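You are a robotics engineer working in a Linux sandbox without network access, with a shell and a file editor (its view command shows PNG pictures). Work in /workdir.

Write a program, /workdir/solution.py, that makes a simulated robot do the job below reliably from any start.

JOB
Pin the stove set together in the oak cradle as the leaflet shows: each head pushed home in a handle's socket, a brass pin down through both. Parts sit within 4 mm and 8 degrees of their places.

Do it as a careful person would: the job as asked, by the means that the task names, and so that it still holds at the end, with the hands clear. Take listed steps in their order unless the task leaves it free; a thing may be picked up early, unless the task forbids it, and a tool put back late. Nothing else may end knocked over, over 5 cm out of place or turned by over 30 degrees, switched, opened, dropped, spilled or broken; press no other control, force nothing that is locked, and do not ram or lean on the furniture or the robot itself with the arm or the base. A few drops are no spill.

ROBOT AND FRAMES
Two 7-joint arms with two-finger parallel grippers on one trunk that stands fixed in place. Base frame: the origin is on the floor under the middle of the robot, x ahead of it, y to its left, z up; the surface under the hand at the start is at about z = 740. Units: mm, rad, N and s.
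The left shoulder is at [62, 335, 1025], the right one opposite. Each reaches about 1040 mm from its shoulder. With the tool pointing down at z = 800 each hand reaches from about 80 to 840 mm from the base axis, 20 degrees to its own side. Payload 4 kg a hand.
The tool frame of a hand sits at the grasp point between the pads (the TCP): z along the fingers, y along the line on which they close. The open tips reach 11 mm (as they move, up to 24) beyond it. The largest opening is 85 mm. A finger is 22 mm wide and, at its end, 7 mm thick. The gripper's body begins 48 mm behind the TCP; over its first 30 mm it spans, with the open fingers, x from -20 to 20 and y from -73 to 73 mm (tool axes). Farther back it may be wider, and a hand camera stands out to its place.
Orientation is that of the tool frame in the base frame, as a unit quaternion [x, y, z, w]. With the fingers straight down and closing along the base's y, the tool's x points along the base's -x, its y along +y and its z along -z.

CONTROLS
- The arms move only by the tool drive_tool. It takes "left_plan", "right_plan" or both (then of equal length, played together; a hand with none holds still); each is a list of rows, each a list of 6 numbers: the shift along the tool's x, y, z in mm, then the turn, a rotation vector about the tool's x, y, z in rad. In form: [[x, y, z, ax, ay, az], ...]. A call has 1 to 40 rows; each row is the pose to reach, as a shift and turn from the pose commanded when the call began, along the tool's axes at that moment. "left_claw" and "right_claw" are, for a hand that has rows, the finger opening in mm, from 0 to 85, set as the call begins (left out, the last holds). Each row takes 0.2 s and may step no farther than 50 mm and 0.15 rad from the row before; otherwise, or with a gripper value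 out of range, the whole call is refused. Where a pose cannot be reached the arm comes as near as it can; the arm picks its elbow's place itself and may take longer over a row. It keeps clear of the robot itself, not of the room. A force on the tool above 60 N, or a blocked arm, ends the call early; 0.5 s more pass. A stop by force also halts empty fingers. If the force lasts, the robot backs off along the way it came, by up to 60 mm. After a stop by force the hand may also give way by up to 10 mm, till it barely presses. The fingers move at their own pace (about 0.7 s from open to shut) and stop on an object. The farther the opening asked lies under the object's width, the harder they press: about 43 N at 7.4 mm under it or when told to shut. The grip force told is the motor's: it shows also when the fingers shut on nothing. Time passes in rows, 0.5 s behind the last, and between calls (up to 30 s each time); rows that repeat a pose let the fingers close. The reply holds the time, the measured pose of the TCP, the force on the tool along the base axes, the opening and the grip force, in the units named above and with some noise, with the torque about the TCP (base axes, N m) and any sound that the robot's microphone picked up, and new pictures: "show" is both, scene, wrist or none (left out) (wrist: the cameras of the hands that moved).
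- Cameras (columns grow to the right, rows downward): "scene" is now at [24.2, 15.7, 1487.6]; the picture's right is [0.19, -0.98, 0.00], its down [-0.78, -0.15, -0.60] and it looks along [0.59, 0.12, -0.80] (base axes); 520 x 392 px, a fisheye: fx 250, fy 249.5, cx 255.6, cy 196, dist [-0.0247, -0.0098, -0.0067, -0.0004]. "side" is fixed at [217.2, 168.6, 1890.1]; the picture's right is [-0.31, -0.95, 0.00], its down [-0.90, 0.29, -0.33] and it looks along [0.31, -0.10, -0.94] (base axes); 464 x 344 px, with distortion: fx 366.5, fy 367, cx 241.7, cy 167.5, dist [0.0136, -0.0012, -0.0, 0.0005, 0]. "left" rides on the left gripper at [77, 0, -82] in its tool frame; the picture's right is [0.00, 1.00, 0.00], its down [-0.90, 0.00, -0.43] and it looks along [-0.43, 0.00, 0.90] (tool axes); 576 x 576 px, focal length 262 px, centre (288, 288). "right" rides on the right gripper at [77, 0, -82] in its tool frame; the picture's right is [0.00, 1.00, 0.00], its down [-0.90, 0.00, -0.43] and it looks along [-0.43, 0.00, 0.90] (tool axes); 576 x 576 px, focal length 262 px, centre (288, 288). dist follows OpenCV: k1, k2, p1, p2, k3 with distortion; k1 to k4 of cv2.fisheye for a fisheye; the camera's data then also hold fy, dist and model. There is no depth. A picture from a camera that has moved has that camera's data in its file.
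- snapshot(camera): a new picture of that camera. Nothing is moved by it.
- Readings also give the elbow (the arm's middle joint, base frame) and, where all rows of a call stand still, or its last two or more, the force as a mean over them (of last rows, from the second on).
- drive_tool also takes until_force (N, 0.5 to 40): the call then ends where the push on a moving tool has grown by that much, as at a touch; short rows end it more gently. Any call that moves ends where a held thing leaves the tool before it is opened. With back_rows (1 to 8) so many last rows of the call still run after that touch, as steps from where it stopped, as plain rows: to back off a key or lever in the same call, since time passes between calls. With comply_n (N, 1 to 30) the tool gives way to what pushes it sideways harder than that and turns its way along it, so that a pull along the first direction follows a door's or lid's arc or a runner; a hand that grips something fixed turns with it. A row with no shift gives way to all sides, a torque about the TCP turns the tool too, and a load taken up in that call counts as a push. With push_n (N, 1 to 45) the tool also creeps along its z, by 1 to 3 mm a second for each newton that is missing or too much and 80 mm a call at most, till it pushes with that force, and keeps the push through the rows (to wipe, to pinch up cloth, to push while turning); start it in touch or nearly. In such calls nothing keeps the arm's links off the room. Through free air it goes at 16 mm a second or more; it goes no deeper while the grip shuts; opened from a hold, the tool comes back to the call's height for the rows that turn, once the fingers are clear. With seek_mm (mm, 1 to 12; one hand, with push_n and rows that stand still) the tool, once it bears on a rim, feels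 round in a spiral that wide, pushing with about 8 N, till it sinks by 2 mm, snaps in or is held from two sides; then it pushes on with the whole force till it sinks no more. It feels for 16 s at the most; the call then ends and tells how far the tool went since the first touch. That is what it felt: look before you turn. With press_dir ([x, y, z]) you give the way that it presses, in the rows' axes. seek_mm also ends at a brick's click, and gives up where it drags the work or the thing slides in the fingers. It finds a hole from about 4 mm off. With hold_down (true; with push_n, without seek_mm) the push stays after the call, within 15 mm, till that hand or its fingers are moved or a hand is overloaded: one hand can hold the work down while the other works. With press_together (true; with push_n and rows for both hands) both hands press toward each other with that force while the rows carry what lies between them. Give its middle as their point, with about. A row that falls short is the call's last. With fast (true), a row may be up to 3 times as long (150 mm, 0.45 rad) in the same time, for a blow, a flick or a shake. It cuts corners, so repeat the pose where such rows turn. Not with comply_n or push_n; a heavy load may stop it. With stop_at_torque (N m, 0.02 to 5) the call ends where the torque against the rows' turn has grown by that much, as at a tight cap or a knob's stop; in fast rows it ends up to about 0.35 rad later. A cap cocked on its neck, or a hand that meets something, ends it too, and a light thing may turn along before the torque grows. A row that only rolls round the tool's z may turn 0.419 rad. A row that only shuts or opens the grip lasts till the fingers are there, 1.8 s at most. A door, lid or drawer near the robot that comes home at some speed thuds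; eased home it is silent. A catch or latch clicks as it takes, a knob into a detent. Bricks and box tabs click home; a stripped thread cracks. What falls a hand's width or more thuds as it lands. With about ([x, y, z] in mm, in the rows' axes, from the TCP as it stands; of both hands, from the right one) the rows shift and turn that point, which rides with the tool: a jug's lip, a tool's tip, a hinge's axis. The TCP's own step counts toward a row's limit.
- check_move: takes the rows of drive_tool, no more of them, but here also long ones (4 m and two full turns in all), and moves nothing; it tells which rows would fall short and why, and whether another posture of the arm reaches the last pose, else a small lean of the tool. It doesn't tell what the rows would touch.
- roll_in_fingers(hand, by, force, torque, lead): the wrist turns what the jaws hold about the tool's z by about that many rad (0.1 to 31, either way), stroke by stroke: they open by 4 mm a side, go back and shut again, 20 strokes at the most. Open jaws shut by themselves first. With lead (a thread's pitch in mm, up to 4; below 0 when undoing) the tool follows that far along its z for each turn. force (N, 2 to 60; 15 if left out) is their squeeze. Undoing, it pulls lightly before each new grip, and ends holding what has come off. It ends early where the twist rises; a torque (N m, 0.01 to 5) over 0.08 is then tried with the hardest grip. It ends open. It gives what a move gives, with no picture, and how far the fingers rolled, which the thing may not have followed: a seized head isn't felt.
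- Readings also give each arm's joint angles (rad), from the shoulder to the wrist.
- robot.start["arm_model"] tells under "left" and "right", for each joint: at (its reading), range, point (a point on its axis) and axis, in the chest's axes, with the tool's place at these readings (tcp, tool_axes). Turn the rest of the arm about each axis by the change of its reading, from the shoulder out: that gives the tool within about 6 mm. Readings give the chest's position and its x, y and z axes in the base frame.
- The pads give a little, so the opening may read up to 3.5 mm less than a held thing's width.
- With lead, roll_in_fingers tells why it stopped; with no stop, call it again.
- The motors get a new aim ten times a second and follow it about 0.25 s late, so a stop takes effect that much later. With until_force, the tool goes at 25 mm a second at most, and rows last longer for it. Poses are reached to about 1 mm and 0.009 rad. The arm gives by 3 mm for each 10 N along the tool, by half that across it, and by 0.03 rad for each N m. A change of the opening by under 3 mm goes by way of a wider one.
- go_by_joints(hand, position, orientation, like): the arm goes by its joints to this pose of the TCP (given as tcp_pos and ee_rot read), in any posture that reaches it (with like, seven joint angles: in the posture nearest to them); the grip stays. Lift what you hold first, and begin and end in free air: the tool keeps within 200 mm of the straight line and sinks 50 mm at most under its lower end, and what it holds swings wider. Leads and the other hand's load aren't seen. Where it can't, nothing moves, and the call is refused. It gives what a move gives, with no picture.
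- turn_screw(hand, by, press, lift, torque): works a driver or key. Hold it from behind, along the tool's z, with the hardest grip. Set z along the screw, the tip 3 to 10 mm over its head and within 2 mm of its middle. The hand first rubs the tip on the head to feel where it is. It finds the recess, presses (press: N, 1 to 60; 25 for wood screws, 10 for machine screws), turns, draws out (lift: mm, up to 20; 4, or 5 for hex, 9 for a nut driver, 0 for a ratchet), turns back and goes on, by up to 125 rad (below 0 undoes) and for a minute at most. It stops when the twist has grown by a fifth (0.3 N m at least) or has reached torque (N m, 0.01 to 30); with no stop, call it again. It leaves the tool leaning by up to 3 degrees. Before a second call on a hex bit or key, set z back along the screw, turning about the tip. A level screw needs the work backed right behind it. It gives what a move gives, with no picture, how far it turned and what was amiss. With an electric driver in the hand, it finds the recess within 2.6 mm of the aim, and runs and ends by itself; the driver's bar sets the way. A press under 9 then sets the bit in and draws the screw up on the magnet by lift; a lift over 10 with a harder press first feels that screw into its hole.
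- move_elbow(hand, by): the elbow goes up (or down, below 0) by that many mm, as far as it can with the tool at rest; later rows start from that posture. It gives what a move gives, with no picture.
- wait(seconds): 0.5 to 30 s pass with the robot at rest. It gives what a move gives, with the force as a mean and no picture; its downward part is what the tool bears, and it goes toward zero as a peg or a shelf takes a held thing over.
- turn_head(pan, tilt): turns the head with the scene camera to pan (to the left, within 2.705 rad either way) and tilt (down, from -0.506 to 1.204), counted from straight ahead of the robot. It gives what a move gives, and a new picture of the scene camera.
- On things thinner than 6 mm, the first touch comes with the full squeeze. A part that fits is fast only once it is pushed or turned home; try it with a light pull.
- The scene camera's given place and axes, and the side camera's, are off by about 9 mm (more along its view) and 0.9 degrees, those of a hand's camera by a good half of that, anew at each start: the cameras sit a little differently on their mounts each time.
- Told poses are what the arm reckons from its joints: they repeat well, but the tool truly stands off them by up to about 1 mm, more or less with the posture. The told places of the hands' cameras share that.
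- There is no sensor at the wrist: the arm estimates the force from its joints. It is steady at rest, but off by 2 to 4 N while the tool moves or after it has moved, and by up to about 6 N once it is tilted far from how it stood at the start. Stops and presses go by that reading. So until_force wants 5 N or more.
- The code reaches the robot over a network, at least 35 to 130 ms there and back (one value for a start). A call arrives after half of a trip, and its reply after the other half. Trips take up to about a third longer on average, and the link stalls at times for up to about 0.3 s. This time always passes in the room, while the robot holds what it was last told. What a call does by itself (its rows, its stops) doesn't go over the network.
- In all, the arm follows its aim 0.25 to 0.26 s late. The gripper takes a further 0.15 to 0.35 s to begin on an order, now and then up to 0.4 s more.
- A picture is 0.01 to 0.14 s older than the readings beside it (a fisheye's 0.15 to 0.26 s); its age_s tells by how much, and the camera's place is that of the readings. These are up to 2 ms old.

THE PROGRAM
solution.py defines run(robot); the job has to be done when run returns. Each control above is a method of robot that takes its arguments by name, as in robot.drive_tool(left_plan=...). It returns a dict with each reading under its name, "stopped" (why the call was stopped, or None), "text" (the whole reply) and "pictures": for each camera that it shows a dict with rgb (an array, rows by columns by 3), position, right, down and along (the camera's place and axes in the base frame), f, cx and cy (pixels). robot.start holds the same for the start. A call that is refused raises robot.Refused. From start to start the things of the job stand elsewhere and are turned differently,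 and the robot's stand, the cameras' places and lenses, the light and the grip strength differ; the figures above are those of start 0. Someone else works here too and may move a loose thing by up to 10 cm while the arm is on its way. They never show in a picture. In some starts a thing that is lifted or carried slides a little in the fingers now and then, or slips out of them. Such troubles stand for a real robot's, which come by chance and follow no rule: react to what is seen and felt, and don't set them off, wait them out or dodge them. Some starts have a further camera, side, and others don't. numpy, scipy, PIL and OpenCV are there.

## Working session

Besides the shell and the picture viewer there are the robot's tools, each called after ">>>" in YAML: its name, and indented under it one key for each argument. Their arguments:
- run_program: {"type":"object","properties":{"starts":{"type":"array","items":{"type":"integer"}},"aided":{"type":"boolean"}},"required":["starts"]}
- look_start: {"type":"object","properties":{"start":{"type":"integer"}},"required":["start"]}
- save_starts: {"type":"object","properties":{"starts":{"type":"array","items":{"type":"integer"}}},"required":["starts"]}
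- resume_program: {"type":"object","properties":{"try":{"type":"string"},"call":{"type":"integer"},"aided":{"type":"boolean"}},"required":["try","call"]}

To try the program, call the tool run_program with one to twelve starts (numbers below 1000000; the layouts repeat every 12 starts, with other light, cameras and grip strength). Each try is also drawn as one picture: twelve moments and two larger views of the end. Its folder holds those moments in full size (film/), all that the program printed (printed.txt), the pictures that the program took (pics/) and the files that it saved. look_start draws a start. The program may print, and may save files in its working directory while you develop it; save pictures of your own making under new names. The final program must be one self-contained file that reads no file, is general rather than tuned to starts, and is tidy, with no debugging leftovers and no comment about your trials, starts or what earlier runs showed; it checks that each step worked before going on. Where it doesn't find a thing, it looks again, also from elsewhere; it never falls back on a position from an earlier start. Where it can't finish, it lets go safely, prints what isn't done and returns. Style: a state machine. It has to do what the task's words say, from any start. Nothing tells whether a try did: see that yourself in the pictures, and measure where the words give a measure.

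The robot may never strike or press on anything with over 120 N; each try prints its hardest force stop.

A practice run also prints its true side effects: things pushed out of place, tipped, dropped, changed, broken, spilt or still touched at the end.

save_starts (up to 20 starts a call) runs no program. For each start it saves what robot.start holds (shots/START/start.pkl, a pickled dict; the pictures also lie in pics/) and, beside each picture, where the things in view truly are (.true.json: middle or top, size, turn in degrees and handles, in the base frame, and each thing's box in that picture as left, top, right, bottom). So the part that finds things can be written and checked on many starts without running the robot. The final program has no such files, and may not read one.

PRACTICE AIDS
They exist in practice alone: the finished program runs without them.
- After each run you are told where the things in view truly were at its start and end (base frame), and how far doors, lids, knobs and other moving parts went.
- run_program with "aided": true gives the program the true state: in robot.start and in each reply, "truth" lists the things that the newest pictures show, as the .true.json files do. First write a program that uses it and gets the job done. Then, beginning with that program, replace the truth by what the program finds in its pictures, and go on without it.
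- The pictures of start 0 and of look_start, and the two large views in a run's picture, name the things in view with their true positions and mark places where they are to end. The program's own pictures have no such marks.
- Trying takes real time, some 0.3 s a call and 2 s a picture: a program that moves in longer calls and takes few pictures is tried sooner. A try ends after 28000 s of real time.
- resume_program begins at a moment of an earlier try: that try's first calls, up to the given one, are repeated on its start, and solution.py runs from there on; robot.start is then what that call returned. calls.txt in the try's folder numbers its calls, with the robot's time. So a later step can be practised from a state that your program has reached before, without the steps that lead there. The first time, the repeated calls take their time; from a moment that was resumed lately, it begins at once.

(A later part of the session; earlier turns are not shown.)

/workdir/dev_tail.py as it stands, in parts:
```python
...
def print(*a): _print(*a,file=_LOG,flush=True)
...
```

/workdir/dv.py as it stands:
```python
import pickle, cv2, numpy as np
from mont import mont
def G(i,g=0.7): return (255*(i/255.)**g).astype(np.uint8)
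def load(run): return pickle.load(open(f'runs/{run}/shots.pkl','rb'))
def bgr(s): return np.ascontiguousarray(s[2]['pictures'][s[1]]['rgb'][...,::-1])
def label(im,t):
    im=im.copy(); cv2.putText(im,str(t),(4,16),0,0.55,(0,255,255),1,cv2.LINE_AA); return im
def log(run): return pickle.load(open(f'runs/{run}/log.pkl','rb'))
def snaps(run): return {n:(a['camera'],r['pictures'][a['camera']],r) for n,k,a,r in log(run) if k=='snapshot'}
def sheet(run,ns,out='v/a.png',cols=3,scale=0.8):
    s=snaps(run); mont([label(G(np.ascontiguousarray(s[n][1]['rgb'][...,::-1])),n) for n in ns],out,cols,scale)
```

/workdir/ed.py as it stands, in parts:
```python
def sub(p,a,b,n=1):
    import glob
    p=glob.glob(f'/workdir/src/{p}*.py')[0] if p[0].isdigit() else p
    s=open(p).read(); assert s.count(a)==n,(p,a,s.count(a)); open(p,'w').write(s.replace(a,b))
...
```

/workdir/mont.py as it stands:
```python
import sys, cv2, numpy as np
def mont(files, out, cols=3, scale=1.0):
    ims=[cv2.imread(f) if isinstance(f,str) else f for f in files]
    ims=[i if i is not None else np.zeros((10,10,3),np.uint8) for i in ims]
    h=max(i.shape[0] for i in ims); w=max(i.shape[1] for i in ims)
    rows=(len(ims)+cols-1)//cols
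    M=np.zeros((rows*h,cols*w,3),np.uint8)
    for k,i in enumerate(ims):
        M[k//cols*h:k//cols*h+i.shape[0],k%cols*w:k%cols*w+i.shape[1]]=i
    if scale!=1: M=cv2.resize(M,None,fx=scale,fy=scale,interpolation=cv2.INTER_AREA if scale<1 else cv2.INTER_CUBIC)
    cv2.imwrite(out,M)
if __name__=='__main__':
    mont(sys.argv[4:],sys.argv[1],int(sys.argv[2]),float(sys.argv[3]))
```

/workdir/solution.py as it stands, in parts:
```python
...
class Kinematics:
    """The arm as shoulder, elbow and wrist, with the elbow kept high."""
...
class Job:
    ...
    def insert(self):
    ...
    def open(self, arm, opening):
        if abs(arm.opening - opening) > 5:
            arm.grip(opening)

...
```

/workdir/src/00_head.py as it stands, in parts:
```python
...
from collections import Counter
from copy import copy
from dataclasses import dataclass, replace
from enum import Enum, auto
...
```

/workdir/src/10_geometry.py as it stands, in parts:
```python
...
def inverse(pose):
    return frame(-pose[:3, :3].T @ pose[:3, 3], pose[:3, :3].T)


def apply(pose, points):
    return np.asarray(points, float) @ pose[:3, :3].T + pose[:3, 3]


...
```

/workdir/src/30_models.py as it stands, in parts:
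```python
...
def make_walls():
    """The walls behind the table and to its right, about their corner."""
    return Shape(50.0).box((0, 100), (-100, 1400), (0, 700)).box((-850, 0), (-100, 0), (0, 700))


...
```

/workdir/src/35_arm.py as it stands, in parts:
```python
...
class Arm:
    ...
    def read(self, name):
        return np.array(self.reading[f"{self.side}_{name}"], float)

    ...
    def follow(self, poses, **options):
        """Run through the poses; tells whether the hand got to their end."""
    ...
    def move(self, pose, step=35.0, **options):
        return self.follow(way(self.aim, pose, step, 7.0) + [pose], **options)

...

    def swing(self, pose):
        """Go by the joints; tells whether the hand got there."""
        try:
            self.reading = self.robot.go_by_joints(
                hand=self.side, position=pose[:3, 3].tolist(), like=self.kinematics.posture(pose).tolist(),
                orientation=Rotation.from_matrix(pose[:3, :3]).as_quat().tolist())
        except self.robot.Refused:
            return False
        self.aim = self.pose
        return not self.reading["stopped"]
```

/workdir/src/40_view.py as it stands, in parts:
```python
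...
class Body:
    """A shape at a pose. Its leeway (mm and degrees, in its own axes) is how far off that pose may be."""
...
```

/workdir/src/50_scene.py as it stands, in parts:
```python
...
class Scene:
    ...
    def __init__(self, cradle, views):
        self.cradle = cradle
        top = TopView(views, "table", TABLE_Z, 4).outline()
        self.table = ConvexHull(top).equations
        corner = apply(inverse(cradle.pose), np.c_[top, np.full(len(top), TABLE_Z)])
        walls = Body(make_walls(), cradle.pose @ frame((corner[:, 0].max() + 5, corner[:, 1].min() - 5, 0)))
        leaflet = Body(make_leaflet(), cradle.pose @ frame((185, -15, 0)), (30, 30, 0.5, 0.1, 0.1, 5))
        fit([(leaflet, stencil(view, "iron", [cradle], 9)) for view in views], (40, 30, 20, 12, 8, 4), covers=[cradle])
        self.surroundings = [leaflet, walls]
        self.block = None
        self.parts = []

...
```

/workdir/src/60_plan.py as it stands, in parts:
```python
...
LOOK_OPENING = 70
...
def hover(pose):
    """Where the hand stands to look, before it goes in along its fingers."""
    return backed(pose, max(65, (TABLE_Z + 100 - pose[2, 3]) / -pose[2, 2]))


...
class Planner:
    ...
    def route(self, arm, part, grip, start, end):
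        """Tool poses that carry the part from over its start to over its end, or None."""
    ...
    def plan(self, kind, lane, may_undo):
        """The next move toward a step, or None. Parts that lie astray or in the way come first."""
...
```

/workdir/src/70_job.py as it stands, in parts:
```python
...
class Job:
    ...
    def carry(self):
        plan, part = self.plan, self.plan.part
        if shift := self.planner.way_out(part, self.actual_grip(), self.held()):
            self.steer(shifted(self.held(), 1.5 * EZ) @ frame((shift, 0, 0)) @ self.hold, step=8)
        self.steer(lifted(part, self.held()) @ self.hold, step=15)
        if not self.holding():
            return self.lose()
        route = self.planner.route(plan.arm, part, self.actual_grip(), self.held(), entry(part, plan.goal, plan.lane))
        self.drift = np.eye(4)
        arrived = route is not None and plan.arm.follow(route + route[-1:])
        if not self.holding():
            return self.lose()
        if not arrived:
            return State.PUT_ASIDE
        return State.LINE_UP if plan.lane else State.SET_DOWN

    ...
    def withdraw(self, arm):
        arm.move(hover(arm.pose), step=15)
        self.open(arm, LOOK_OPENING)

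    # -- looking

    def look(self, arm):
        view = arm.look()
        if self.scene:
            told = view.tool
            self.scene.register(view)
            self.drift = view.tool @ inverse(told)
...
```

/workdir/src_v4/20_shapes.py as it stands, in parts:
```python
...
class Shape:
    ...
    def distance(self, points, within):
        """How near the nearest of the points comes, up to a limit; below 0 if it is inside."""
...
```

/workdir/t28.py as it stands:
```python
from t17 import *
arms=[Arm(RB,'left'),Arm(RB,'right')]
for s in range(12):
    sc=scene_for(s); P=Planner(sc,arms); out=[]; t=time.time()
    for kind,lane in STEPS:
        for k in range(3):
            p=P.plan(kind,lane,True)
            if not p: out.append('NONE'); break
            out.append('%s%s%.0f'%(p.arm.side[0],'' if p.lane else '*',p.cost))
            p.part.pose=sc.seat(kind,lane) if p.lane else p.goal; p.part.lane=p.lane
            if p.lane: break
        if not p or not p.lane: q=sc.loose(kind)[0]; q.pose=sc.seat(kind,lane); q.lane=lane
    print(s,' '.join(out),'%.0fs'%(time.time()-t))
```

View /workdir/shots/2/pics/000_scene.png

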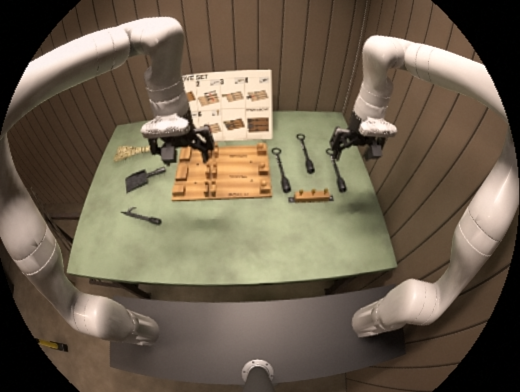

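```bash
cd /workdir && cat > t34.py <<'E'
import glob,os,sys,numpy as np
from dv import *
shift={2:50,4:50,6:50,8:50,11:-50,7:-100}
for d in sorted(glob.glob('runs/0*')):
    run=os.path.basename(d)
    if run<sys.argv[1] or not os.path.exists(d+'/log.pkl'): continue
    s=int(run.split('start')[1].split('_')[0])%12
    wall=-525+shift.get(s,0)
    try: L=[(n,k,r) for n,k,ar,r in log(run) if k!='snapshot' and 'right_elbow' in r]
    except Exception as e: print(run,e); continue
    m=min(L,key=lambda x:x[2]['right_elbow'][1])
    z=min(min(r['right_elbow'][2],r['left_elbow'][2]) for n,k,r in L)
    w=min(abs(r['right_joint angles'][5]) for n,k,r in L)
    bl=[n for n,k,r in L if r['stopped'] and 'blocked' in r['stopped']]
    print(run,'gap %.0f'%(m[2]['right_elbow'][1]-wall),'call',m[0],m[1][:5],np.round(m[2]['right_elbow']).astype(int),'tcp',np.round(m[2]['right_tcp_pos']).astype(int),'minz %.0f wrist %.2f'%(z,w),bl)
E
python3 t34.py 012
```

```text
012_start0 gap 136 call 184 drive [ 277 -389 1380] tcp [ 508 -318  809] minz 1155 wrist 0.21 []
012_start1 gap 96 call 1 go_by [ 168 -429 1420] tcp [ 447 -308 1032] minz 1115 wrist 0.26 []
012_start2 gap 83 call 1 go_by [ 188 -392 1421] tcp [ 465 -281 1013] minz 1154 wrist 0.28 []
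012_start3 gap 110 call 1 go_by [ 138 -415 1430] tcp [ 395 -234 1101] minz 1125 wrist 0.18 []
013_start10 gap 84 call 1 go_by [ 240 -441 1389] tcp [ 508 -293 1007] minz 1109 wrist 0.21 []
013_start11 gap 48 call 1 go_by [ 232 -527 1354] tcp [ 452 -302 1028] minz 1155 wrist 1.13 []
013_start4 gap 132 call 51 go_by [ 317 -343 1358] tcp [ 575 -338  890] minz 1147 wrist 0.29 []
013_start5 gap 68 call 1 go_by [ 259 -457 1373] tcp [ 484 -246 1000] minz 1128 wrist 0.22 []
013_start6 gap 66 call 1 go_by [ 248 -409 1393] tcp [ 497 -220 1051] minz 1144 wrist 0.29 []
013_start7 gap 215 call 79 drive [ 436 -410 1196] tcp [ 736 -471  770] minz 1098 wrist 0.21 []
013_start8 gap 118 call 1 go_by [ 178 -357 1428] tcp [ 428 -169 1080] minz 1131 wrist 0.27 []
013_start9 gap 55 call 1 go_by [ 236 -470 1381] tcp [ 473 -268 1023] minz 1131 wrist 0.26 []
014_start0 gap 155 call 27 drive [ 423 -370 1234] tcp [ 619 -384  840] minz 1151 wrist 1.06 []
014_start1 gap 96 call 1 go_by [ 168 -429 1420] tcp [ 447 -308 1032] minz 1157 wrist 1.02 []
014_start11 gap 48 call 1 go_by [ 232 -527 1354] tcp [ 452 -302 1028] minz 1131 wrist 0.41 []
014_start2 gap 83 call 1 go_by [ 188 -392 1421] tcp [ 465 -281 1013] minz 1145 wrist 0.28 []
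014_start3 gap 110 call 1 go_by [ 138 -415 1430] tcp [ 395 -234 1101] minz 1089 wrist 0.17 []
014_start7 gap 191 call 231 drive [ 292 -434 1360] tcp [ 557 -417  810] minz 1087 wrist 0.41 []
015_start12 gap 97 call 1 go_by [ 160 -428 1422] tcp [ 445 -312 1044] minz 1145 wrist 0.20 []
015_start15 gap 171 call 48 go_by [ 446 -354 1192] tcp [ 713 -365  890] minz 1120 wrist 0.20 []
015_start19 gap 190 call 230 drive [ 292 -435 1360] tcp [ 557 -418  808] minz 1086 wrist 0.39 []
015_start23 gap 158 call 182 drive [ 272 -417 1378] tcp [ 507 -368  808] minz 1078 wrist 0.29 []
016_start12 gap 131 call 11 drive [ 276 -394 1380] tcp [ 506 -318  808] minz 1166 wrist 0.04 []
017_start12 gap 133 call 11 drive [ 276 -392 1381] tcp [ 507 -318  809] minz 1145 wrist 0.04 []
018_start12 gap 133 call 11 drive [ 276 -392 1380] tcp [ 506 -318  808] minz 1148 wrist 0.04 []
019_start12 gap 126 call 13 drive [ 275 -399 1380] tcp [ 507 -318  809] minz 1152 wrist 0.05 []
020_start12 gap 102 call 279 drive [ 333 -423 1332] tcp [ 459 -224  839] minz 1092 wrist 0.04 []
021_start12 gap 134 call 13 drive [ 276 -391 1381] tcp [ 508 -318  809] minz 1136 wrist 0.20 []
022_start1 gap 96 call 1 go_by [ 168 -429 1420] tcp [ 447 -308 1032] minz 1130 wrist 0.20 []
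022_start11 gap 48 call 1 go_by [ 232 -527 1354] tcp [ 452 -302 1028] minz 1068 wrist 0.42 []
022_start2 gap 32 call 804 drive [ 415 -443 1220] tcp [452  46 840] minz 1134 wrist 0.02 [807]
022_start7 gap 192 call 312 drive [ 293 -433 1359] tcp [ 557 -417  808] minz 1092 wrist 0.41 []
```

```bash
cd /workdir && cat > t35.py <<'E'
import glob,os,sys,numpy as np
from dv import *
from scipy.spatial.transform import Rotation as R
shift={2:50,4:50,6:50,8:50,11:-50,7:-100}
S=np.array([62,-335,1025.])
for d in sorted(glob.glob('runs/0*')):
    run=os.path.basename(d)
    if run<sys.argv[1] or not os.path.exists(d+'/log.pkl'): continue
    s=int(run.split('start')[1].split('_')[0])%12
    wall=-525+shift.get(s,0)
    out=[];last=None
    for n,k,ar,r in log(run):
        if k=='snapshot' or 'right_elbow' not in r: continue
        e=np.array(r['right_elbow']); z=R.from_quat(r['right_ee_rot']).as_matrix()[:,2]
        w=np.array(r['right_tcp_pos'])-z*310
        a=(w-S)/np.linalg.norm(w-S); up=np.array([0,0,1.])-a[2]*a; up/=np.linalg.norm(up)
        sw=np.degrees(np.arctan2((e-S)@np.cross(up,a),(e-S)@up))
        if k=='drive_tool' and sw<-20 and (last is None or n>last+8): out.append('%d:%.0f/%.0f'%(n,sw,e[1]-wall))
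        if sw<-20: last=n
    print(run,' '.join(out))
E
python3 t35.py 012; python3 - <<'E'
import pickle,sys
sys.path.insert(0,'/workdir')
import solution as s
st=pickle.load(open('/workdir/shots/0/start.pkl','rb'))
k=s.Kinematics(st['arm_model']['right'],st['chest position']); print(k.lengths,k.shoulder)
E
```

```text
012_start0 188:-21/266 213:-30/246 237:-26/237
012_start1 371:-31/259
012_start2 177:-21/383
012_start3 205:-31/360
013_start10 187:-31/357 208:-29/238 231:-30/242
013_start11 
013_start4 183:-22/380
013_start5 256:-31/245 280:-27/236
013_start6 175:-22/380
013_start7 240:-32/292 264:-28/276
013_start8 200:-22/380
013_start9 260:-26/236
014_start0 
014_start1 
014_start11 222:-27/298 267:-30/235 331:-32/431
014_start2 246:-22/379
014_start3 257:-31/357 378:-31/416 401:-32/415
014_start7 234:-20/329 259:-32/291 284:-31/311
015_start12 182:-21/265 207:-32/239 232:-26/238
015_start15 238:-32/361 263:-29/238 285:-29/245
015_start19 235:-21/325 260:-32/289 282:-30/269
015_start23 187:-22/280 214:-29/238 240:-28/246
016_start12 120:-30/229
017_start12 75:-29/254 108:-42/279
018_start12 16:-21/264 433:-31/262 615:-44/323
019_start12 16:-21/266 90:-31/260 170:-42/326
020_start12 16:-21/264 92:-31/263 419:-49/382
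021_start12 16:-21/265 51:-31/245 104:-31/261 127:-37/280 162:-40/392
022_start1 469:-22/264 494:-31/240 521:-26/237
022_start11 353:-28/297 388:-30/238 412:-28/246
022_start2 320:-20/378 504:-46/243 743:-50/258
022_start7 317:-21/325
[420.73897442 314.34825896 309.50019397] [  60.  -329.9 1024.9]
```

```bash
cd /workdir && cp solution.py /tmp/sol_clean.py && python3 - <<'E'
from dv import *
calls=[(k,ar) for n,k,ar,r in log('022_start2') if 801<=n<=807 and k!='snapshot']
open('solution.py','w').write('''CALLS=%r
def run(robot):
    def show(t,r): print(t,r['right_elbow'],r['right_tcp_pos'],r['right_joint angles'],r['time_s'],r['stopped'])
    show('start',robot.start)
    r=robot.move_elbow(hand='right',by=200); show('up',r); print(r['text'][:200])
    for k,ar in CALLS:
        show(k,getattr(robot,k)(**ar))
'''%(calls,))
E
head -c 300 solution.py; (python3 -c "print(1)" >/dev/null); cat src/40_view.py | grep -n "^def \|^class "; grep -n "def clearance" -A14 src/20_shapes.py; grep -n "def distance" -A8 src/20_shapes.py
```

```text
CALLS=[('drive_tool', {'right_plan': [[-3.20786, 0.00604, 3.4957, 6e-05, 0.00542, -0.00023], [-9.62358, 0.01811, 10.4871, 0.00019, 0.01627, -0.00069], [-19.24717, 0.03621, 20.97421, 0.00039, 0.03254, -0.00137], [-28.87075, 0.05432, 31.46131, 0.00059, 0.04881, -0.00205], [-35.28648, 0.06639, 38.452713:class View:
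87:class Body:
123:def fit(sightings, reaches=(6, 4, 3, 2, 1.5), mounts=(), covers=()):
172:def locate(body, views, leeway, covers=(), reaches=(6, 4, 3, 2, 1.5)):
120:def clearance(shape, pose, bodies, within):
121-    """The gap between a shape at a pose and the nearest of the bodies, up to a limit."""
122-    nearest = within
123-    for body in bodies:
124-        relative = inverse(pose) @ body.pose
125-        nearest = min(nearest, shape.distance(apply(relative, body.shape.points), within),
126-                      body.shape.distance(apply(inverse(relative), shape.points), within))
127-    return nearest
128-
129-
130-def lowest(shape, pose):
131-    return apply(pose, shape.points)[:, 2].min()
132-
133-
134-def circle(centre, radius, count=12):
109:    def distance(self, points, within):
110-        """How near the nearest of the points comes, up to a limit; below 0 if it is inside."""
111-        low, high = self.bounds
112-        points = points[((points > low - within) & (points < high + within)).all(axis=1)]
113-        if not len(points):
114-            return within
115-        planes, firsts = np.vstack(self.planes), np.cumsum([0] + [len(p) for p in self.planes[:-1]])
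116-        heights = points @ planes[:, :3].T + planes[:, 3]
117-        return np.maximum.reduceat(heights, firsts, axis=1).min()
```

>>> resume_program:
  try: "022_start2"
  call: 799

```text
start 2: the program ran to its end; ended at 1651 s after 7 calls; force stops 0; side effects: none; picture: runs/023_start2/film.png
truly, at the start (base frame, mm): socket handle middle [656.0, -124.0, 751.0], turned 5.0 degrees; poker head middle [471.0, 400.0, 749.0], turned -106.0 degrees; brass pin middle [512.0, -176.0, 770.0], turned -90.0 degrees; socket handle middle [742.0, -235.0, 751.0], turned 1.0 degrees; shovel head middle [644.0, 421.0, 752.0], turned -69.0 degrees; brass pin middle [512.0, -219.0, 771.0], turned -90.0 degrees; socket handle middle [648.0, -346.0, 751.0], turned -1.0 degrees; stove broom head middle [803.0, 520.0, 752.0], turned -87.0 degrees; brass pin middle [513.0, -264.0, 771.0], turned -90.0 degrees
truly, at the end (base frame, mm): socket handle middle [742.0, 44.0, 786.0], turned -90.0 degrees; poker head middle [554.0, 214.0, 798.0], turned -90.0 degrees; brass pin middle [638.0, 138.0, 788.0], turned -90.0 degrees; socket handle middle [554.0, 44.0, 786.0], turned -90.0 degrees; shovel head middle [638.0, 211.0, 785.0], turned -90.0 degrees; brass pin middle [461.0, 140.0, 745.0], turned -177.0 degrees; socket handle middle [638.0, 44.0, 786.0], turned -90.0 degrees; stove broom head middle [741.0, 213.0, 785.0], turned -90.0 degrees; brass pin middle [741.0, 139.0, 788.0], turned -60.0 degrees
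start [416.0, -361.9, 1247.2] [460.7, 111.6, 855.2] [-0.066, 1.028, -1.045, 1.782, 0.787, 0.3, 0.353] 1634.3 None
up [334.1, -248.0, 1332.9] [460.5, 112.0, 855.3] [0.311, 0.754, -0.347, 1.798, -1.084, 0.421, 1.988] 1639.0 None
time_s: 1639.0
left_tcp_pos: [380.3, 359.7, 1000.1]
left_ee_rot: [1.0, 0.001, 0.0, 0.0]
left_ft_force: [0.4, 2.1, -0.7]
left_moment: [-0.16, 0.04, -0.11]
left_grip_width: 70.8
left_grasp_force: 0.0
le
drive_tool [402.0, -290.1, 1267.1] [461.1, 111.6, 798.5] [0.134, 0.965, -0.586, 1.829, -1.325, 0.234, 2.416] 1641.0 None
drive_tool [434.0, -320.1, 1216.9] [460.8, 111.2, 767.5] [0.045, 1.107, -0.728, 1.826, -1.466, 0.106, 2.677] 1644.0 stopped in row 12 (right hand): the force on the tool changed by as much as was asked; the commanded pose now lies on the row's line, as far along as the tool got
drive_tool [434.0, -320.1, 1216.9] [460.8, 111.2, 767.5] [0.045, 1.107, -0.728, 1.826, -1.466, 0.106, 2.677] 1645.6 None
drive_tool [366.1, -341.0, 1313.9] [459.2, 36.9, 839.3] [-0.014, 0.822, -0.541, 1.948, -1.208, 0.384, 2.358] 1648.2 None
drive_tool [365.0, -331.9, 1315.0] [451.9, 46.1, 839.4] [0.016, 0.817, -0.539, 1.944, -1.199, 0.377, 2.335] 1649.9 None
drive_tool [372.1, -340.0, 1307.1] [466.3, 28.0, 839.6] [-0.014, 0.845, -0.461, 1.878, -1.098, 0.546, 2.222] 1650.9 None
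```

```bash
cd /workdir && cp -r src src_v5 && cat > e9.py <<'E'
from ed import *
sub('35','''    def swing(self, pose):''','''    def raise_elbow(self):
        with suppress(self.robot.Refused):
            self.reading = self.robot.move_elbow(hand=self.side, by=200)
            self.aim = self.pose

    def swing(self, pose):''')
sub('00','from copy import copy\n','from contextlib import suppress\nfrom copy import copy\n')
sub('50','''        walls = Body(make_walls()''','''        self.walls = Body(make_walls()''')
sub('50','[leaflet, walls]','[leaflet, self.walls]')
sub('70','''        arrived = route is not None and plan.arm.follow(route + route[-1:])
''','''        arrived = route is not None and plan.arm.follow(route + route[-1:])
        self.spare_walls(plan.arm)
''')
sub('70','''        arm.move(hover(arm.pose), step=15)
        self.open(arm, LOOK_OPENING)
''','''        arm.move(hover(arm.pose), step=15)
        self.spare_walls(arm)
        self.open(arm, LOOK_OPENING)

    def spare_walls(self, arm):
        """The elbow drifts outward as the hand turns; near a wall it is raised again."""
        walls = self.scene.walls
        if walls.shape.distance(apply(inverse(walls.pose), [arm.read("elbow")]), 125) < 125:
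            arm.raise_elbow()
''')
E
python3 e9.py && ./build.sh && cat src/20_shapes.py src/30_models.py
```

```text
# ---------------------------------------------------------------- shapes

class Shape:
    """A rigid body made of lofts, with the edges that a camera can see on it."""

    def __init__(self, spacing=3.0, maskable=True):
        self.spacing, self.maskable = spacing, maskable
        self.edges = np.zeros((0, 13))     # point, direction, two face normals, crease flag
        self.pieces = []                   # corners of the convex pieces
        self.planes = []

    def _edge(self, a, b, normal_a, normal_b, crease):
        length = np.linalg.norm(b - a)
        if length < 0.3:
            return
        count = max(1, int(length / self.spacing + 0.37))
        points = a + np.outer((np.arange(count) + 0.5) / count, b - a)
        rest = np.r_[unit(b - a), normal_a, normal_b, crease]
        self.edges = np.vstack([self.edges, np.c_[points, np.tile(rest, (count, 1))]])

    def loft(self, sections, ends=(True, True), edges=True):
        """Add the solid that runs through a row of convex cross sections."""
        s = np.asarray(sections, float)
        count = s.shape[1]
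        ahead = np.roll(s, -1, axis=1)
        middles = s.mean(axis=1)
        normals = unit(np.cross(ahead[1:] - s[:-1], s[1:] - ahead[:-1]))
        outward = (s[1:] + ahead[:-1]) / 2 - (middles[1:] + middles[:-1])[:, None] / 2
        normals *= np.sign((normals * outward).sum(-1).sum(-1))[:, None, None]
        caps = []
        for ring, away in ((s[0], middles[0] - middles[1]), (s[-1], middles[-1] - middles[-2])):
            normal = unit(np.cross(ring[1] - ring[0], ring[2] - ring[1]))
            caps.append(np.tile(normal * np.sign(normal @ away), (count, 1)))
        faces = np.concatenate([caps[:1], normals, caps[1:]])
        for i in range(len(s)):
            if i:
                corners = s[i - 1:i + 1].reshape(-1, 3)
                self.pieces.append(corners)
                self.planes.append(np.unique(ConvexHull(corners).equations.round(3), axis=0))
            rim = edges and (0 < i < len(s) - 1 or ends[i > 0])
            for j in range(count):
                if rim:
                    a, b = faces[i, j], faces[i + 1, j]
                    self._edge(s[i, j], ahead[i, j], a, b, a @ b < 0.85)
                if i and edges:
                    a, b = faces[i, j - 1], faces[i, j]
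                    self._edge(s[i - 1, j], s[i, j], a, b, a @ b < 0.85 and count < 8)
        return self

    def box(self, xs, ys, zs, **options):
        ring = [(ys[0], zs[0]), (ys[1], zs[0]), (ys[1], zs[1]), (ys[0], zs[1])]
        return self.loft([[(x, y, z) for y, z in ring] for x in xs], **options)

    def rod(self, profile, pose=np.eye(4), sides=24, **options):
        """A round solid along x; the profile lists (x, radius) or (x, half width, half height)."""
        a = 2 * np.pi * np.arange(sides) / sides
        rings = [np.c_[np.full(sides, p[0]), p[1] * np.cos(a), p[-1] * np.sin(a)] for p in profile]
        return self.loft(apply(pose, rings), **options)

    def tube(self, path, radii, **options):
        """A round wire bent along a level path."""
        path = np.asarray(path, float)
        across = unit(np.cross(EZ, np.gradient(path, axis=0)))
        a = 2 * np.pi * np.arange(10) / 10
        return self.loft([p + r * (np.outer(np.cos(a), n) + np.outer(np.sin(a), EZ))
                          for p, n, r in zip(path, across, radii)], **options)

    def mark(self, points, normals):
        """A closed outline drawn on the surface, such as the rim of a hole."""
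        normals = np.broadcast_to(normals, np.shape(points))
        for i in range(len(points)):
            normal = unit(normals[i - 1] + normals[i])
            self._edge(points[i - 1], points[i], normal, normal, True)
        return self

    def hides(self, eye, points, grown=-0.2):
        """Which of the points lie behind or inside this body, as seen from the eye."""
        hidden = np.zeros(len(points), bool)
        rays = eye - points
        for planes in self.planes:
            height = points @ planes[:, :3].T + planes[:, 3] - grown
            rate = rays @ planes[:, :3].T
            crossing = -height / np.where(np.abs(rate) < 1e-9, -1e-9, rate)
            enters = np.where(rate < 1e-9, crossing, 0).max(axis=1).clip(0)
            leaves = np.where(rate >= 1e-9, crossing, 1).min(axis=1).clip(None, 1)
            hidden |= enters < leaves
        return hidden

    def visible_edges(self, eye):
        """Indices of the edge points that show from the eye."""
        e = self.edges
        rays = eye - e[:, :3]
        first, second = (e[:, 6:9] * rays).sum(1) > 0, (e[:, 9:12] * rays).sum(1) > 0
        index = np.flatnonzero((first != second) | (first & (e[:, 12] > 0)))
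        lifted = e[index, :3] + 0.3 * unit(e[index, 6:9] + e[index, 9:12])
        return index[~self.hides(eye, lifted)]

    @cached_property
    def points(self):
        """The corners, and points along all edges."""
        points = np.vstack(self.pieces + [self.edges[:, :3]])
        return points[np.unique((points / 2).round(), axis=0, return_index=True)[1]]

    @cached_property
    def bounds(self):
        corners = np.vstack(self.pieces)
        return corners.min(axis=0), corners.max(axis=0)

    def distance(self, points, within):
        """How near the nearest of the points comes, up to a limit; below 0 if it is inside."""
        low, high = self.bounds
        points = points[((points > low - within) & (points < high + within)).all(axis=1)]
        if not len(points):
            return within
        planes, firsts = np.vstack(self.planes), np.cumsum([0] + [len(p) for p in self.planes[:-1]])
        heights = points @ planes[:, :3].T + planes[:, 3]
        return np.maximum.reduceat(heights, firsts, axis=1).min()


def clearance(shape, pose, bodies, within):
    """The gap between a shape at a pose and the nearest of the bodies, up to a limit."""
    nearest = within
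    for body in bodies:
        relative = inverse(pose) @ body.pose
        nearest = min(nearest, shape.distance(apply(relative, body.shape.points), within),
                      body.shape.distance(apply(inverse(relative), shape.points), within))
    return nearest


def lowest(shape, pose):
    return apply(pose, shape.points)[:, 2].min()


def circle(centre, radius, count=12):
    a = 2 * np.pi * np.arange(count) / count
    return np.asarray(centre, float) + radius * np.c_[np.cos(a), np.sin(a), 0 * a]


def cross_holes(shape, x, rim, radius):
    """Mark both rims of an upright hole through a rod that lies along x."""
    for side in (1, -1):
        points = rim + x * EX
        points[:, 2] = side * np.sqrt(radius ** 2 - points[:, 1] ** 2)
        shape.mark(points, unit(points * (0, 1, 1)))


# ---------------------------------------------------------------- the things
# A part's frame sits in its pin hole, x toward the end that is joined, z up.
# The cradle's frame sits on the table under the middle lane's pin, y toward the heads.

TABLE_Z = 740.0
PLATE_TOP = 11.9
LANE_X = {"broom": 104.4, "shovel": 0.0, "poker": -83.1}
AXIS_HEIGHT = 46.0
MOUTH_X = 20.4
RING_X = -190.0
PLUG_END = 18.2
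PIN_POINT = 45.4
BLOCK_HOLES = (-44.2, 0.0, 44.2)
PIN_HEIGHT = {"block": 49.7, "socket": 67.6}
UPRIGHT = frame(rotation=turn(EY, -90))
POINT_DOWN = turn(EY, 90)


def make_plate(spacing):
    return Shape(spacing).box((-113, 147), (-219, 146), (0, PLATE_TOP))


def make_cradle():
    s = make_plate(4.0)
    rests = {"broom": (34, 33.7), "shovel": (29.9, 33.8), "poker": (15.8, 40.0)}
    for lane, x in LANE_X.items():
        s.box((x - 20.8, x + 20.8), (-211.5, -176.7), (11.9, 41.8))
        s.rod([(41.8, 11.4), (49.4, 11.4), (56.6, 7.1)], frame((x, -189.7, 0)) @ UPRIGHT, sides=16)
        for ys in ((-18.9, -7.1), (7.1, 18.9)):
            s.box((x - 16.8, x + 16.8), ys, (11.9, 30.5), ends=(False, False))
            post = ((16.8, 11.9), (25.4, 11.9), (25.4, 51.7), (20.6, 51.7), (16.8, 46.5))
            for side in (1, -1):
                s.loft([[(x + side * a, y, z) for a, z in post] for y in ys])
        half, top = rests[lane]
        rest = ((95.2, 11.9), (139.2, 11.9), (139.2, top - 3.7), (131.6, top), (95.2, top))
        s.loft([[(a, y, z) for y, z in rest] for a in (x - half, x + half)])
    for x in (-40.8, 52.1):
        for y in (-149.3, 61.0):
            s.mark(circle((x, y, 12.9), 4.8), EZ)
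    return s


def make_handle():
    s = Shape().rod([(MOUTH_X, 15.6), (-18.3, 15.6), (-28.2, 13.6), (-43, 7.2)], ends=(True, False))
    for xs in ((-107, -43), (-176, -157)):
        s.box(xs, (-5.8, 5.8), (-5.8, 5.8), ends=(False, False))
    s.rod([(-157, 7.8), (-107, 7.8)], sides=12, ends=(False, False))
    s.tube(circle((RING_X, 0, 0), 16.5, 16)[1:], [4.0] * 15, ends=(False, False))
    s.mark(circle((0, 0, MOUTH_X), 13.4, 16)[:, [2, 0, 1]], EX)
    cross_holes(s, 0, circle((0, 0, 0), 2.9), 15.6)
    return s


def make_plug():
    s = Shape().rod([(PLUG_END, 9.4), (15.4, 12), (-21.3, 12), (-28.8, 7.3)])
    cross_holes(s, 0, circle((0, 0, 0), 3.1), 12)
    return s


def make_poker():
    s = make_plug()
    s.loft([[(x, -w, -w), (x, w, -w), (x, w, w), (x, -w, w)]
            for x, w in ((-28.8, 5.5), (-141.6, 5.5), (-170, 1.8))], ends=(False, True))
    hook = [(-133.5, 5, 0), (-133.5, 15.4, 0), (-128.7, 24.5, 0), (-121.2, 30, 0), (-109.6, 32.2, 0)]
    return s.tube(hook, [3.5, 3.6, 3.2, 2.8, 1.3], ends=(False, True))


def make_shovel():
    s = make_plug().box((-67.1, -28.8), (-6.5, 6.5), (-6.5, 6.5), ends=(False, False))
    return s.loft([[(x, -w, -11.7), (x, w, -11.7), (x, w, z), (x, -w, z)]
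                   for x, w, z in ((-67.1, 33.4, 9.7), (-129, 38.8, 2.6), (-166.7, 42.1, -10.5))])


def make_broom():
    s = Shape().rod([(17.2, 11.2), (14.9, 12), (-35, 12), (-50, 14.4, 12), (-67, 20.1, 12),
                     (-86, 26.8, 11), (-125, 37.8, 10.4), (-173, 49, 9.8)])
    rim = 3.1 * np.array([(1, 1, 0), (1, 0, 0), (1, -1, 0), (0, -1, 0),
                          (-1, -1, 0), (-1, 0, 0), (-1, 1, 0), (0, 1, 0)])
    cross_holes(s, 0, rim, 12)
    band = circle((0, 0, 0), 12.3, 16)[:, [2, 0, 1]]
    for x in (13.8, 9.4, -11.2, -15.6, -27.2, -31.6):
        s.mark(band + x * EX, unit(band))
    return s


def make_pin():
    """The pin's frame sits in the middle of its head, x toward the point."""
    return Shape(2.0).rod([(-7.5, 4.6), (-4.4, 6.5), (5.4, 6.5), (6.3, 5.5), (6.35, 2.5),
                           (39.3, 2.5), (PIN_POINT, 0.9)], sides=16)


def make_block():
    return Shape().box((-62, 62), (-13.5, 13.5), (0, 30))


def make_leaflet():
    """The leaflet on its stand; its frame sits in the middle of its foot."""
    return Shape(8.0).loft([[(0, y, 0), (193, y, 0), (134, y, 265)] for y in (-210, 210)])


def make_walls():
    """The walls behind the table and to its right, about their corner."""
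    return Shape(50.0).box((0, 100), (-100, 1400), (0, 700)).box((-850, 0), (-100, 0), (0, 700))


def pad_reach(opening):
    """How far the pads' ends stand beyond the TCP."""
    return np.interp(opening, [0, 12, 24, 40, 60, 85], [21.0, 20.8, 20.2, 18.4, 15.0, 8.7])


def finger_reach(opening):
    """How far beyond the TCP the finger tips touch."""
    return pad_reach(opening) + 3.2


def make_pads(opening):
    s, tip = Shape(2.0, maskable=False), pad_reach(opening)
    for side in (1, -1):
        s.box((-11, 11), sorted((side * opening / 2, side * (opening / 2 + 6.5))), (tip - 37.5, tip))
    return s


@cache
def make_hand(opening):
    """Fingers, gripper, cameras and wrist in the tool's frame."""
    s, tip, inner = Shape(5.0), finger_reach(opening), opening / 2
    for side in (1, -1):
        finger = ((inner, tip), (inner + 7, tip), (inner + 15, tip - 12), (inner + 15, tip - 40), (inner, tip - 40))
        s.loft([[(x, side * y, z) for y, z in finger] for x in (-11, 11)])
    s.loft([[(-20, -y, z), (20, -y, z), (20, y, z), (-20, y, z)]
            for y, z in ((inner + 26, tip - 40), (73, -48), (73, -78))])
    s.rod([(-330, 47), (-78, 47)], UPRIGHT, sides=12)
    return s.box((60, 97), (-17, 17), (-104, -64)).box((30, 88), (-50, 50), (-180, -130))


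@dataclass(frozen=True)
class Place:
    """A place on a part for the fingers."""
    x: float
    width: float
    depth: float              # how far under the part's axis they reach
    rounded: bool = False     # a square shank rolls to suit the fingers, a round one does not
    cost: float = 0.0


@dataclass(eq=False)
class Kind:
    """What is known about one sort of thing."""
    name: str
    shape: Shape
    material: str
    height: float             # of its frame when it lies on the table
    pitch: float = 0.0        # degrees that its x then points downward
    places: tuple = ()
    camera_side: float = 180  # 180 puts the hand's camera toward its x, 0 away from it
    side: str = "left"        # the arm that usually takes it

    def lying(self, x, y, yaw, level=TABLE_Z):
        return frame((x, y, level + self.height), turn(EZ, yaw) @ turn(EY, self.pitch))

    def flattened(self, pose, level=TABLE_Z):
        return self.lying(pose[0, 3], pose[1, 3], heading(pose[:3, 0]), level)

    @property
    def lead(self):
        """The point that has to find its way in: a handle's ring, a head's plug, a pin's point."""
        return frame(({HANDLE: RING_X, PIN: PIN_POINT}.get(self, PLUG_END), 0, 0))

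    def restrict(self, leeway):
        """The leeway for a fit, less the turn of a pin about itself, which doesn't show."""
        return leeway[:3] + (0,) + leeway[4:] if self is PIN else leeway


CRADLE = Kind("cradle", make_cradle(), "oak", 0.0)
BLOCK = Kind("pin block", make_block(), "oak", 0.0)
PLUG = Place(-3, 24, 8, True, 6)
HANDLE = Kind("handle", make_handle(), "iron", 17.0, -3.4,
              (Place(-80, 11.6, 8.5), Place(-92, 11.6, 8.5, cost=1), Place(-64, 11.6, 8.5, cost=2),
               Place(-125, 15, 7, True, 6), Place(-5, 31, 9, True, 8)), camera_side=0, side="right")
BROOM = Kind("broom head", make_broom(), "straw", 12.3, 0.0,
             (Place(-33, 26, 10.8, True), Place(-37, 26, 10.8, True, 1), Place(-24, 26, 10.8, True, 2), PLUG))
SHOVEL = Kind("shovel head", make_shovel(), "iron", 12.2, 0.0, (Place(-48, 13, 9), PLUG))
POKER = Kind("poker head", make_poker(), "iron", 13.3, -3.4,
             (Place(-42, 11, 6.5), Place(-62, 11, 6.5, cost=1), Place(-85, 11, 5.5, cost=5), PLUG))
PIN = Kind("pin", make_pin(), "brass", 6.5, 7.0,
           (Place(0, 12.5, 6.9, True), Place(-6, 12.5, 6.9, True, 4), Place(19, 5, 4.6, True, 8)), side="right")
HEADS = {"broom": BROOM, "shovel": SHOVEL, "poker": POKER}

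# The leaflet's steps: what goes into which lane of the cradle.
STEPS = ([(HANDLE, lane) for lane in LANE_X] + [(HEADS[lane], lane) for lane in LANE_X]
         + [(PIN, lane) for lane in LANE_X])
```

```bash
cd /workdir && (python3 t28.py > o28.txt 2>&1 &) ; cat src/40_view.py src/45_find.py
```

```text
# ---------------------------------------------------------------- pictures and model fits

class View:
    """A hand camera's picture. Its camera follows later corrections of the arm's mount."""

    def __init__(self, picture, arm, opening):
        axes = Rotation.from_matrix(np.c_[picture["right"], picture["down"], picture["along"]])
        self.tool = frame(picture["position"], axes.as_matrix()) @ inverse(CAMERA_IN_TOOL)
        self.arm, self.opening = arm, opening
        self.focal, self.centre = picture["f"], np.array([picture["cx"], picture["cy"]]) - 0.5
        self.image = cv2.GaussianBlur(np.float32(picture["rgb"]), (0, 0), 0.6)
        self.free = self.beside_fingers()

    @property
    def camera(self):
        return self.tool @ self.arm.mount

    @cached_property
    def tints(self):
        red, green, blue = np.moveaxis(np.log(self.image + 4), 2, 0)
        return np.dstack([red - green, blue - green, green])

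    def beside_fingers(self):
        """The pixels that the hand's own fingers leave free."""
        tip = pad_reach(self.opening)
        corners = [(11, self.opening / 2, tip), (11, -self.opening / 2, tip), (0, 0, -48)]
        a, b, palm = self.project(apply(self.tool, corners))
        s, top = abs(a[0] - b[0]) / 2, (a[1] + b[1]) / 2
        outline = np.array([(s - 3, top - 4), (s + 19, top - 4), (s + 39, top + 8), (1.2 * s + 54, top + 54),
                            (1.35 * s + 104, top + 63), (320, 505 - 0.6 * s), (320, 600), (-5, 600), (-5, 488),
                            (min(1.4 * s, 0.8 * s + 18) - 3, 488), (min(1.25 * s, s + 2) - 3, 420),
                            (0.82 * s - 1, top + 45)])
        middle = np.interp(outline[:, 1], [top, 500], [(a[0] + b[0]) / 2, palm[0]])
        free = np.pad(np.ones(np.subtract(self.image.shape[:2], 8), np.uint8), 4)
        for side in (1, -1):
            cv2.fillPoly(free, [np.int32(np.c_[middle + side * outline[:, 0], outline[:, 1]])], 0)
        return free

    def project(self, points):
        """Pixels of base-frame points; those behind the camera land outside the picture."""
        local = apply(inverse(self.camera), points)
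        pixels = self.focal * local[..., :2] / np.maximum(local[..., 2:], 1) + self.centre
        return np.where(local[..., 2:] > 1, pixels, -100.0)

    def ray(self, pixel):
        return self.camera[:3, :3] @ unit(np.r_[pixel - self.centre, self.focal])

    def shows(self, pixels):
        u, v = np.moveaxis(np.clip(pixels.round(), 0, len(self.free) - 1).astype(int), -1, 0)
        return self.free[v, u] > 0

    def silhouettes(self, bodies):
        """A picture that is 1 where the bodies are."""
        mask = np.zeros(self.free.shape, np.float32)
        for body in bodies:
            for piece in body.shape.pieces:
                corners = apply(body.pose, piece)
                ahead = apply(inverse(self.camera), corners)[:, 2] - 10
                cuts = [a + (b - a) * p / (p - q) for a, p in zip(corners[ahead > 0], ahead[ahead > 0])
                        for b, q in zip(corners[ahead <= 0], ahead[ahead <= 0])]
                if (ahead > 0).any():
                    pixels = self.project(np.vstack([corners[ahead > 0]] + cuts))
                    cv2.fillConvexPoly(mask, cv2.convexHull(np.int32(pixels.round())), 1)
        return cv2.dilate(mask, np.ones((3, 3)))

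    def sample(self, image, pixels):
        return cv2.remap(image, np.float32(pixels), None, cv2.INTER_CUBIC, borderMode=cv2.BORDER_REPLICATE)

    def edge_offsets(self, pixels, normals, reach):
        """For each pixel, how far along its normal the likeliest edge lies, and how clear that edge is."""
        steps = np.arange(-reach - 1, reach + 1.01, 0.5)
        line = pixels[:, None] + normals[:, None] * steps[:, None]
        tangents = (normals[:, ::-1] * (1, -1))[:, None]
        profile = sum(self.sample(self.image, line + aside * tangents) for aside in (-1.2, 0, 1.2)) / 3
        slope = np.linalg.norm(profile[:, 2:] - profile[:, :-2], axis=2)
        contrast = (slope / (np.linalg.norm(profile[:, 1:-1], axis=2) + 40))[:, 1:-1]
        contrast *= (slope[:, 1:-1] >= slope[:, :-2]) & (slope[:, 1:-1] > slope[:, 2:])
        steps = steps[2:-2]
        best = (np.minimum(contrast, 0.12) * np.exp(-(steps / reach) ** 2)).argmax(axis=1)
        rows = np.arange(len(best))
        before, at, after = (slope[rows, best + k] for k in range(3))
        clear = np.clip((contrast[rows, best] - 0.015) / 0.05, 0, 1)
        offsets = steps[best] + 0.25 * (before - after) / np.minimum(before - 2 * at + after, -1e-6)
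        return np.where(clear > 0, offsets, 0), clear


class Body:
    """A shape at a pose. Its leeway (mm and degrees, in its own axes) is how far off that pose may be."""

    def __init__(self, shape, pose, leeway=(0, 0, 0, 0, 0, 0)):
        self.shape, self.pose = shape, pose
        self.leeway = np.r_[leeway[:3], np.radians(leeway[3:])]
        self.seen = 0          # edge points that the pictures should show
        self.support = 0.0     # the share of them that they do show

    @property
    def shown(self):
        return self.seen >= 20 and self.support >= 0.55

    @property
    def evidence(self):
        """By how many the edge points that show outnumber those that don't."""
        return self.seen * (2 * self.support - 1)

    def outline(self, view, others=()):
        """The visible edge points in the camera's frame, their pixels and the edges' normals there."""
        eye = view.camera[:3, 3]
        edges = self.shape.edges[self.shape.visible_edges(apply(inverse(self.pose), eye))]
        points = apply(self.pose, edges[:, :3])
        pixels = view.project(points)
        keep = view.shows(pixels) if self.shape.maskable else np.ones(len(pixels), bool)
        for other in others:
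            back = inverse(other.pose)
            keep[keep] = ~other.shape.hides(apply(back, eye), apply(back, points[keep]), 0.3)
        edges, pixels = edges[keep], pixels[keep]
        tangents = unit(view.project(apply(self.pose, edges[:, :3] + 0.5 * edges[:, 3:6])) - pixels)
        return edges[:, :3], pixels, tangents[:, ::-1] * (1, -1)


MOUNT_LEEWAY = np.array([4, 4, 8, 0.01, 0.01, 0.01])


def fit(sightings, reaches=(6, 4, 3, 2, 1.5), mounts=(), covers=()):
    """Move bodies, and the given arms' camera mounts, until their edges lie on those in the pictures.

    sightings: (body, view) pairs. covers: bodies that stay where they are and may hide the others.
    """
    bodies = list(dict.fromkeys(body for body, _ in sightings))
    column = {thing: 6 * k for k, thing in enumerate(bodies + list(mounts))}
    starts = [body.pose for body in bodies] + [CAMERA_IN_TOOL] * len(mounts)
    stiffness = 1 / np.maximum(np.concatenate([b.leeway for b in bodies] + [MOUNT_LEEWAY] * len(mounts)), 1e-5) ** 2
    for reach in reaches:
        slopes, offsets, weights, owners = [], [], [], []
        for body, view in sightings:
            others = [b for b, v in sightings if v is view and b is not body and b.shape.maskable] + list(covers)
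            points, pixels, normals = body.outline(view, others)
            if not len(points):
                continue
            to_camera = inverse(view.camera) @ body.pose
            local = apply(to_camera, points)
            pull = np.c_[normals, -(normals * local[:, :2]).sum(1) / local[:, 2]] * view.focal / local[:, 2:]
            own = pull @ to_camera[:3, :3]
            rows = np.zeros((len(points), len(stiffness)))
            rows[:, column[body]:column[body] + 6] = np.c_[own, np.cross(points, own)]
            if view.arm in column:
                rows[:, column[view.arm]:column[view.arm] + 6] = -np.c_[pull, np.cross(local, pull)]
            offset, clear = view.edge_offsets(pixels, normals, reach)
            slopes.append(rows), offsets.append(offset), weights.append(clear)
            owners += [column[body]] * len(points)
        if not owners:
            for body in bodies:
                body.seen, body.support = 0, 0.0
            return
        slopes, offsets, weights = map(np.concatenate, (slopes, offsets, weights))
        now = [body.pose for body in bodies] + [arm.mount for arm in mounts]
        back = np.concatenate([untwist(inverse(pose) @ start) for pose, start in zip(now, starts)])
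        step = np.zeros(len(stiffness))
        for softness in reach * np.array([1, 0.6, 0.4, 0.3, 0.25, 0.25, 0.25]):
            trust = 0.5 * weights / (1 + ((offsets - slopes @ step) / softness) ** 2)
            step = np.linalg.solve(slopes.T @ (slopes * trust[:, None]) + np.diag(stiffness),
                                   slopes.T @ (trust * offsets) + stiffness * back)
        for body in bodies:
            body.pose = body.pose @ twist(step[column[body]:])
        for arm in mounts:
            arm.mount = arm.mount @ twist(step[column[arm]:])
    matched = (np.abs(offsets - slopes @ step) < 1.0) & (weights > 0.1)
    for body in bodies:
        mine = np.equal(owners, column[body])
        body.seen, body.support = int(mine.sum()), matched[mine].sum() / max(mine.sum(), 1)


def locate(body, views, leeway, covers=(), reaches=(6, 4, 3, 2, 1.5)):
    """A copy of the body where the pictures show it. A poor fit is tried again from other first guesses."""
    best = None
    for axis, sign in [(0, 0)] + list(product((0, 4, 2, 1, 5), (1, -1))):
        trial = Body(body.shape, body.pose, leeway)
        trial.pose = body.pose @ twist(sign * trial.leeway * (np.arange(6) == axis))
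        fit([(trial, view) for view in views], reaches, covers=covers)
        if best is None or trial.support > best.support + 0.03:
            best = trial
        if best.support > 0.82:
            break
    return best


# ---------------------------------------------------------------- finding things by colour and outline

WORK_AREA = ((200, -680), (1120, 720))


def table_colour(views):
    """The table's red and blue tint and its brightness, as logarithms."""
    tints = np.vstack([view.tints[view.free > 0][::7] for view in views])
    red, blue, light = tints.T
    return np.median(tints[(red + blue < -0.1) & (red < 0.1) & (light > 4.2)], axis=0)


def material_share(view, material):
    """From 0 to 1, how well each pixel's colour, counted from the table's, fits the material."""
    red, blue, light = np.moveaxis(view.tints - view.arm.table_colour, 2, 0)

    def over(value, limit, softness=0.06):
        return np.clip((value - limit) / softness + 0.5, 0, 1)

    def within(value, low, high):
        return over(value, low) * over(high, value)

    if material == "table":
        return within(red, -0.08, 0.06) * within(blue, -0.08, 0.07) * over(light, -0.8, 0.3)
    if material == "iron":
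        dark = over(-light, 0.85, 0.4) * over(blue, -0.14)
        return np.maximum(dark, over(blue, 0.07) * over(red, 0.01)) * over(0.23, red)
    if material == "straw":
        return within(red, 0.07, 0.26) * within(blue, -0.32, 0.03) * over(light, -1.2, 0.3)
    yellow = over(0.17, blue + 2 * red, 0.15)
    return yellow * over(-0.3, blue, 0.1) if material == "brass" else (1 - yellow) * over(red, 0.26)


def has_colour(body, views, material, covers):
    """Whether the pictures show the material where the body is."""
    shares = []
    for view in views:
        points = body.outline(view, covers)[0] * (1, 0.5, 0.5)
        if len(points):
            share = np.float32(material_share(view, material))
            shares.extend(view.sample(share, view.project(apply(body.pose, points))[None])[0])
    return sum(shares) > 0.3 * len(shares)


def stencil(view, material, known=(), holes=3):
    """The same view, showing only where the material is, with small holes filled and known things left out."""
    share = np.float32(material_share(view, material)) * (1 - view.silhouettes(known))
    share = cv2.morphologyEx(share, cv2.MORPH_CLOSE, np.ones((holes, holes)))
    result = copy(view)
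    result.image = 100 * np.dstack([cv2.GaussianBlur(share, (0, 0), 1.5)] * 3)
    return result


def pin_rays(view, known):
    """Rays to the thickest point of the brass that no known thing explains and to its far end, or None."""
    brass = np.uint8((material_share(view, "brass") > 0.5) & (view.silhouettes(known) < 0.5)) * view.free
    brass = cv2.morphologyEx(brass, cv2.MORPH_CLOSE, np.ones((3, 3)))
    _, thickness, _, head = cv2.minMaxLoc(cv2.distanceTransform(brass, cv2.DIST_L2, 5))
    if thickness < 2.5:
        return None
    labels = cv2.connectedComponents(brass)[1]
    pixels = np.argwhere(labels == labels[head[::-1]])[:, ::-1]
    return view.ray(head), view.ray(pixels[np.linalg.norm(pixels - head, axis=1).argmax()])


def triangulate_pin(views, known):
    """Poses of a pin that lies anyhow, one from each two pictures that agree on its head."""
    sightings = [(view.camera[:3, 3], *rays) for view in views if (rays := pin_rays(view, known))]
    for (eye, head, point), (other_eye, other_head, other_point) in combinations(sightings, 2):
        depths = np.linalg.lstsq(np.c_[head, -other_head], other_eye - eye, rcond=None)[0]
        a, b = eye + depths[0] * head, other_eye + depths[1] * other_head
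        if np.linalg.norm(a - b) < 5 and TABLE_Z < a[2] < TABLE_Z + 110:
            axis = unit(np.cross(np.cross(head, point), np.cross(other_head, other_point)))
            axis *= np.sign(axis @ (point - head))
            yield frame((a + b) / 2, turn(EZ, heading(axis)) @ turn(EY, 90 - angle_between(axis, -EZ)))


def outside(hull, points):
    """How far the points lie outside a level polygon that is given by half planes."""
    return (points[..., :2] @ hull[:, :2].T + hull[:, 2]).max(axis=-1)


class TopView:
    """What the pictures show of one material on a level plane, drawn as seen from straight above."""

    def __init__(self, views, material, level, cell, area=WORK_AREA, known=()):
        self.cell, self.corner = cell, np.array(area[0], float)
        x, y = np.meshgrid(*(np.arange(a, b, cell) for a, b in zip(*area)))
        self.points = np.dstack([x, y, np.full(x.shape, level)])
        total, weight = np.zeros((2,) + x.shape)
        for view in views:
            pixels = view.project(self.points)
            steepness = unit(view.camera[:3, 3] - self.points)[..., 2].clip(0) ** 6 * view.shows(pixels)
            steepness *= view.sample(view.silhouettes(known), pixels) < 0.5
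            total += steepness * view.sample(np.float32(material_share(view, material)), pixels)
            weight += steepness
        self.map = np.float32(total / (weight + 1e-4))

    def clip(self, hull):
        self.map *= outside(hull, self.points) < 6

    def outline(self):
        """The corners of the convex polygon around the material."""
        points = self.points[cv2.erode(np.uint8(self.map > 0.6), np.ones((5, 5))) > 0][:, :2]
        return points[ConvexHull(points).vertices]

    def best_match(self, kind, yaws):
        """The best (score, x, y, yaw) for the outline of a lying thing: filled inside, empty around it."""
        best, around, shape = (-1, 0, 0, 0), int(10 / self.cell), kind.shape
        for yaw in yaws:
            rotation = kind.lying(0, 0, yaw)[:3, :3]
            flat = shape.points @ rotation[:2].T
            corner = flat.min(axis=0) - (around + 2) * self.cell
            inside = np.zeros(np.int32(np.ptp(flat, axis=0)[::-1] / self.cell) + 2 * around + 5, np.uint8)
            for piece in shape.pieces:
                cells = (piece @ rotation[:2].T - corner) / self.cell
                cv2.fillConvexPoly(inside, cv2.convexHull(np.int32(cells * 16)), 255, cv2.LINE_8, 4)
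            rim = np.float32(cv2.dilate(inside, np.ones((2 * around - 1,) * 2)) > inside)
            kernel = np.float32(inside / inside.sum() - rim / rim.sum())
            _, score, _, cell = cv2.minMaxLoc(cv2.matchTemplate(self.map, kernel, cv2.TM_CCORR))
            if score > best[0]:
                best = (score, *(self.corner + np.multiply(cell, self.cell) - corner), yaw)
        return best
```

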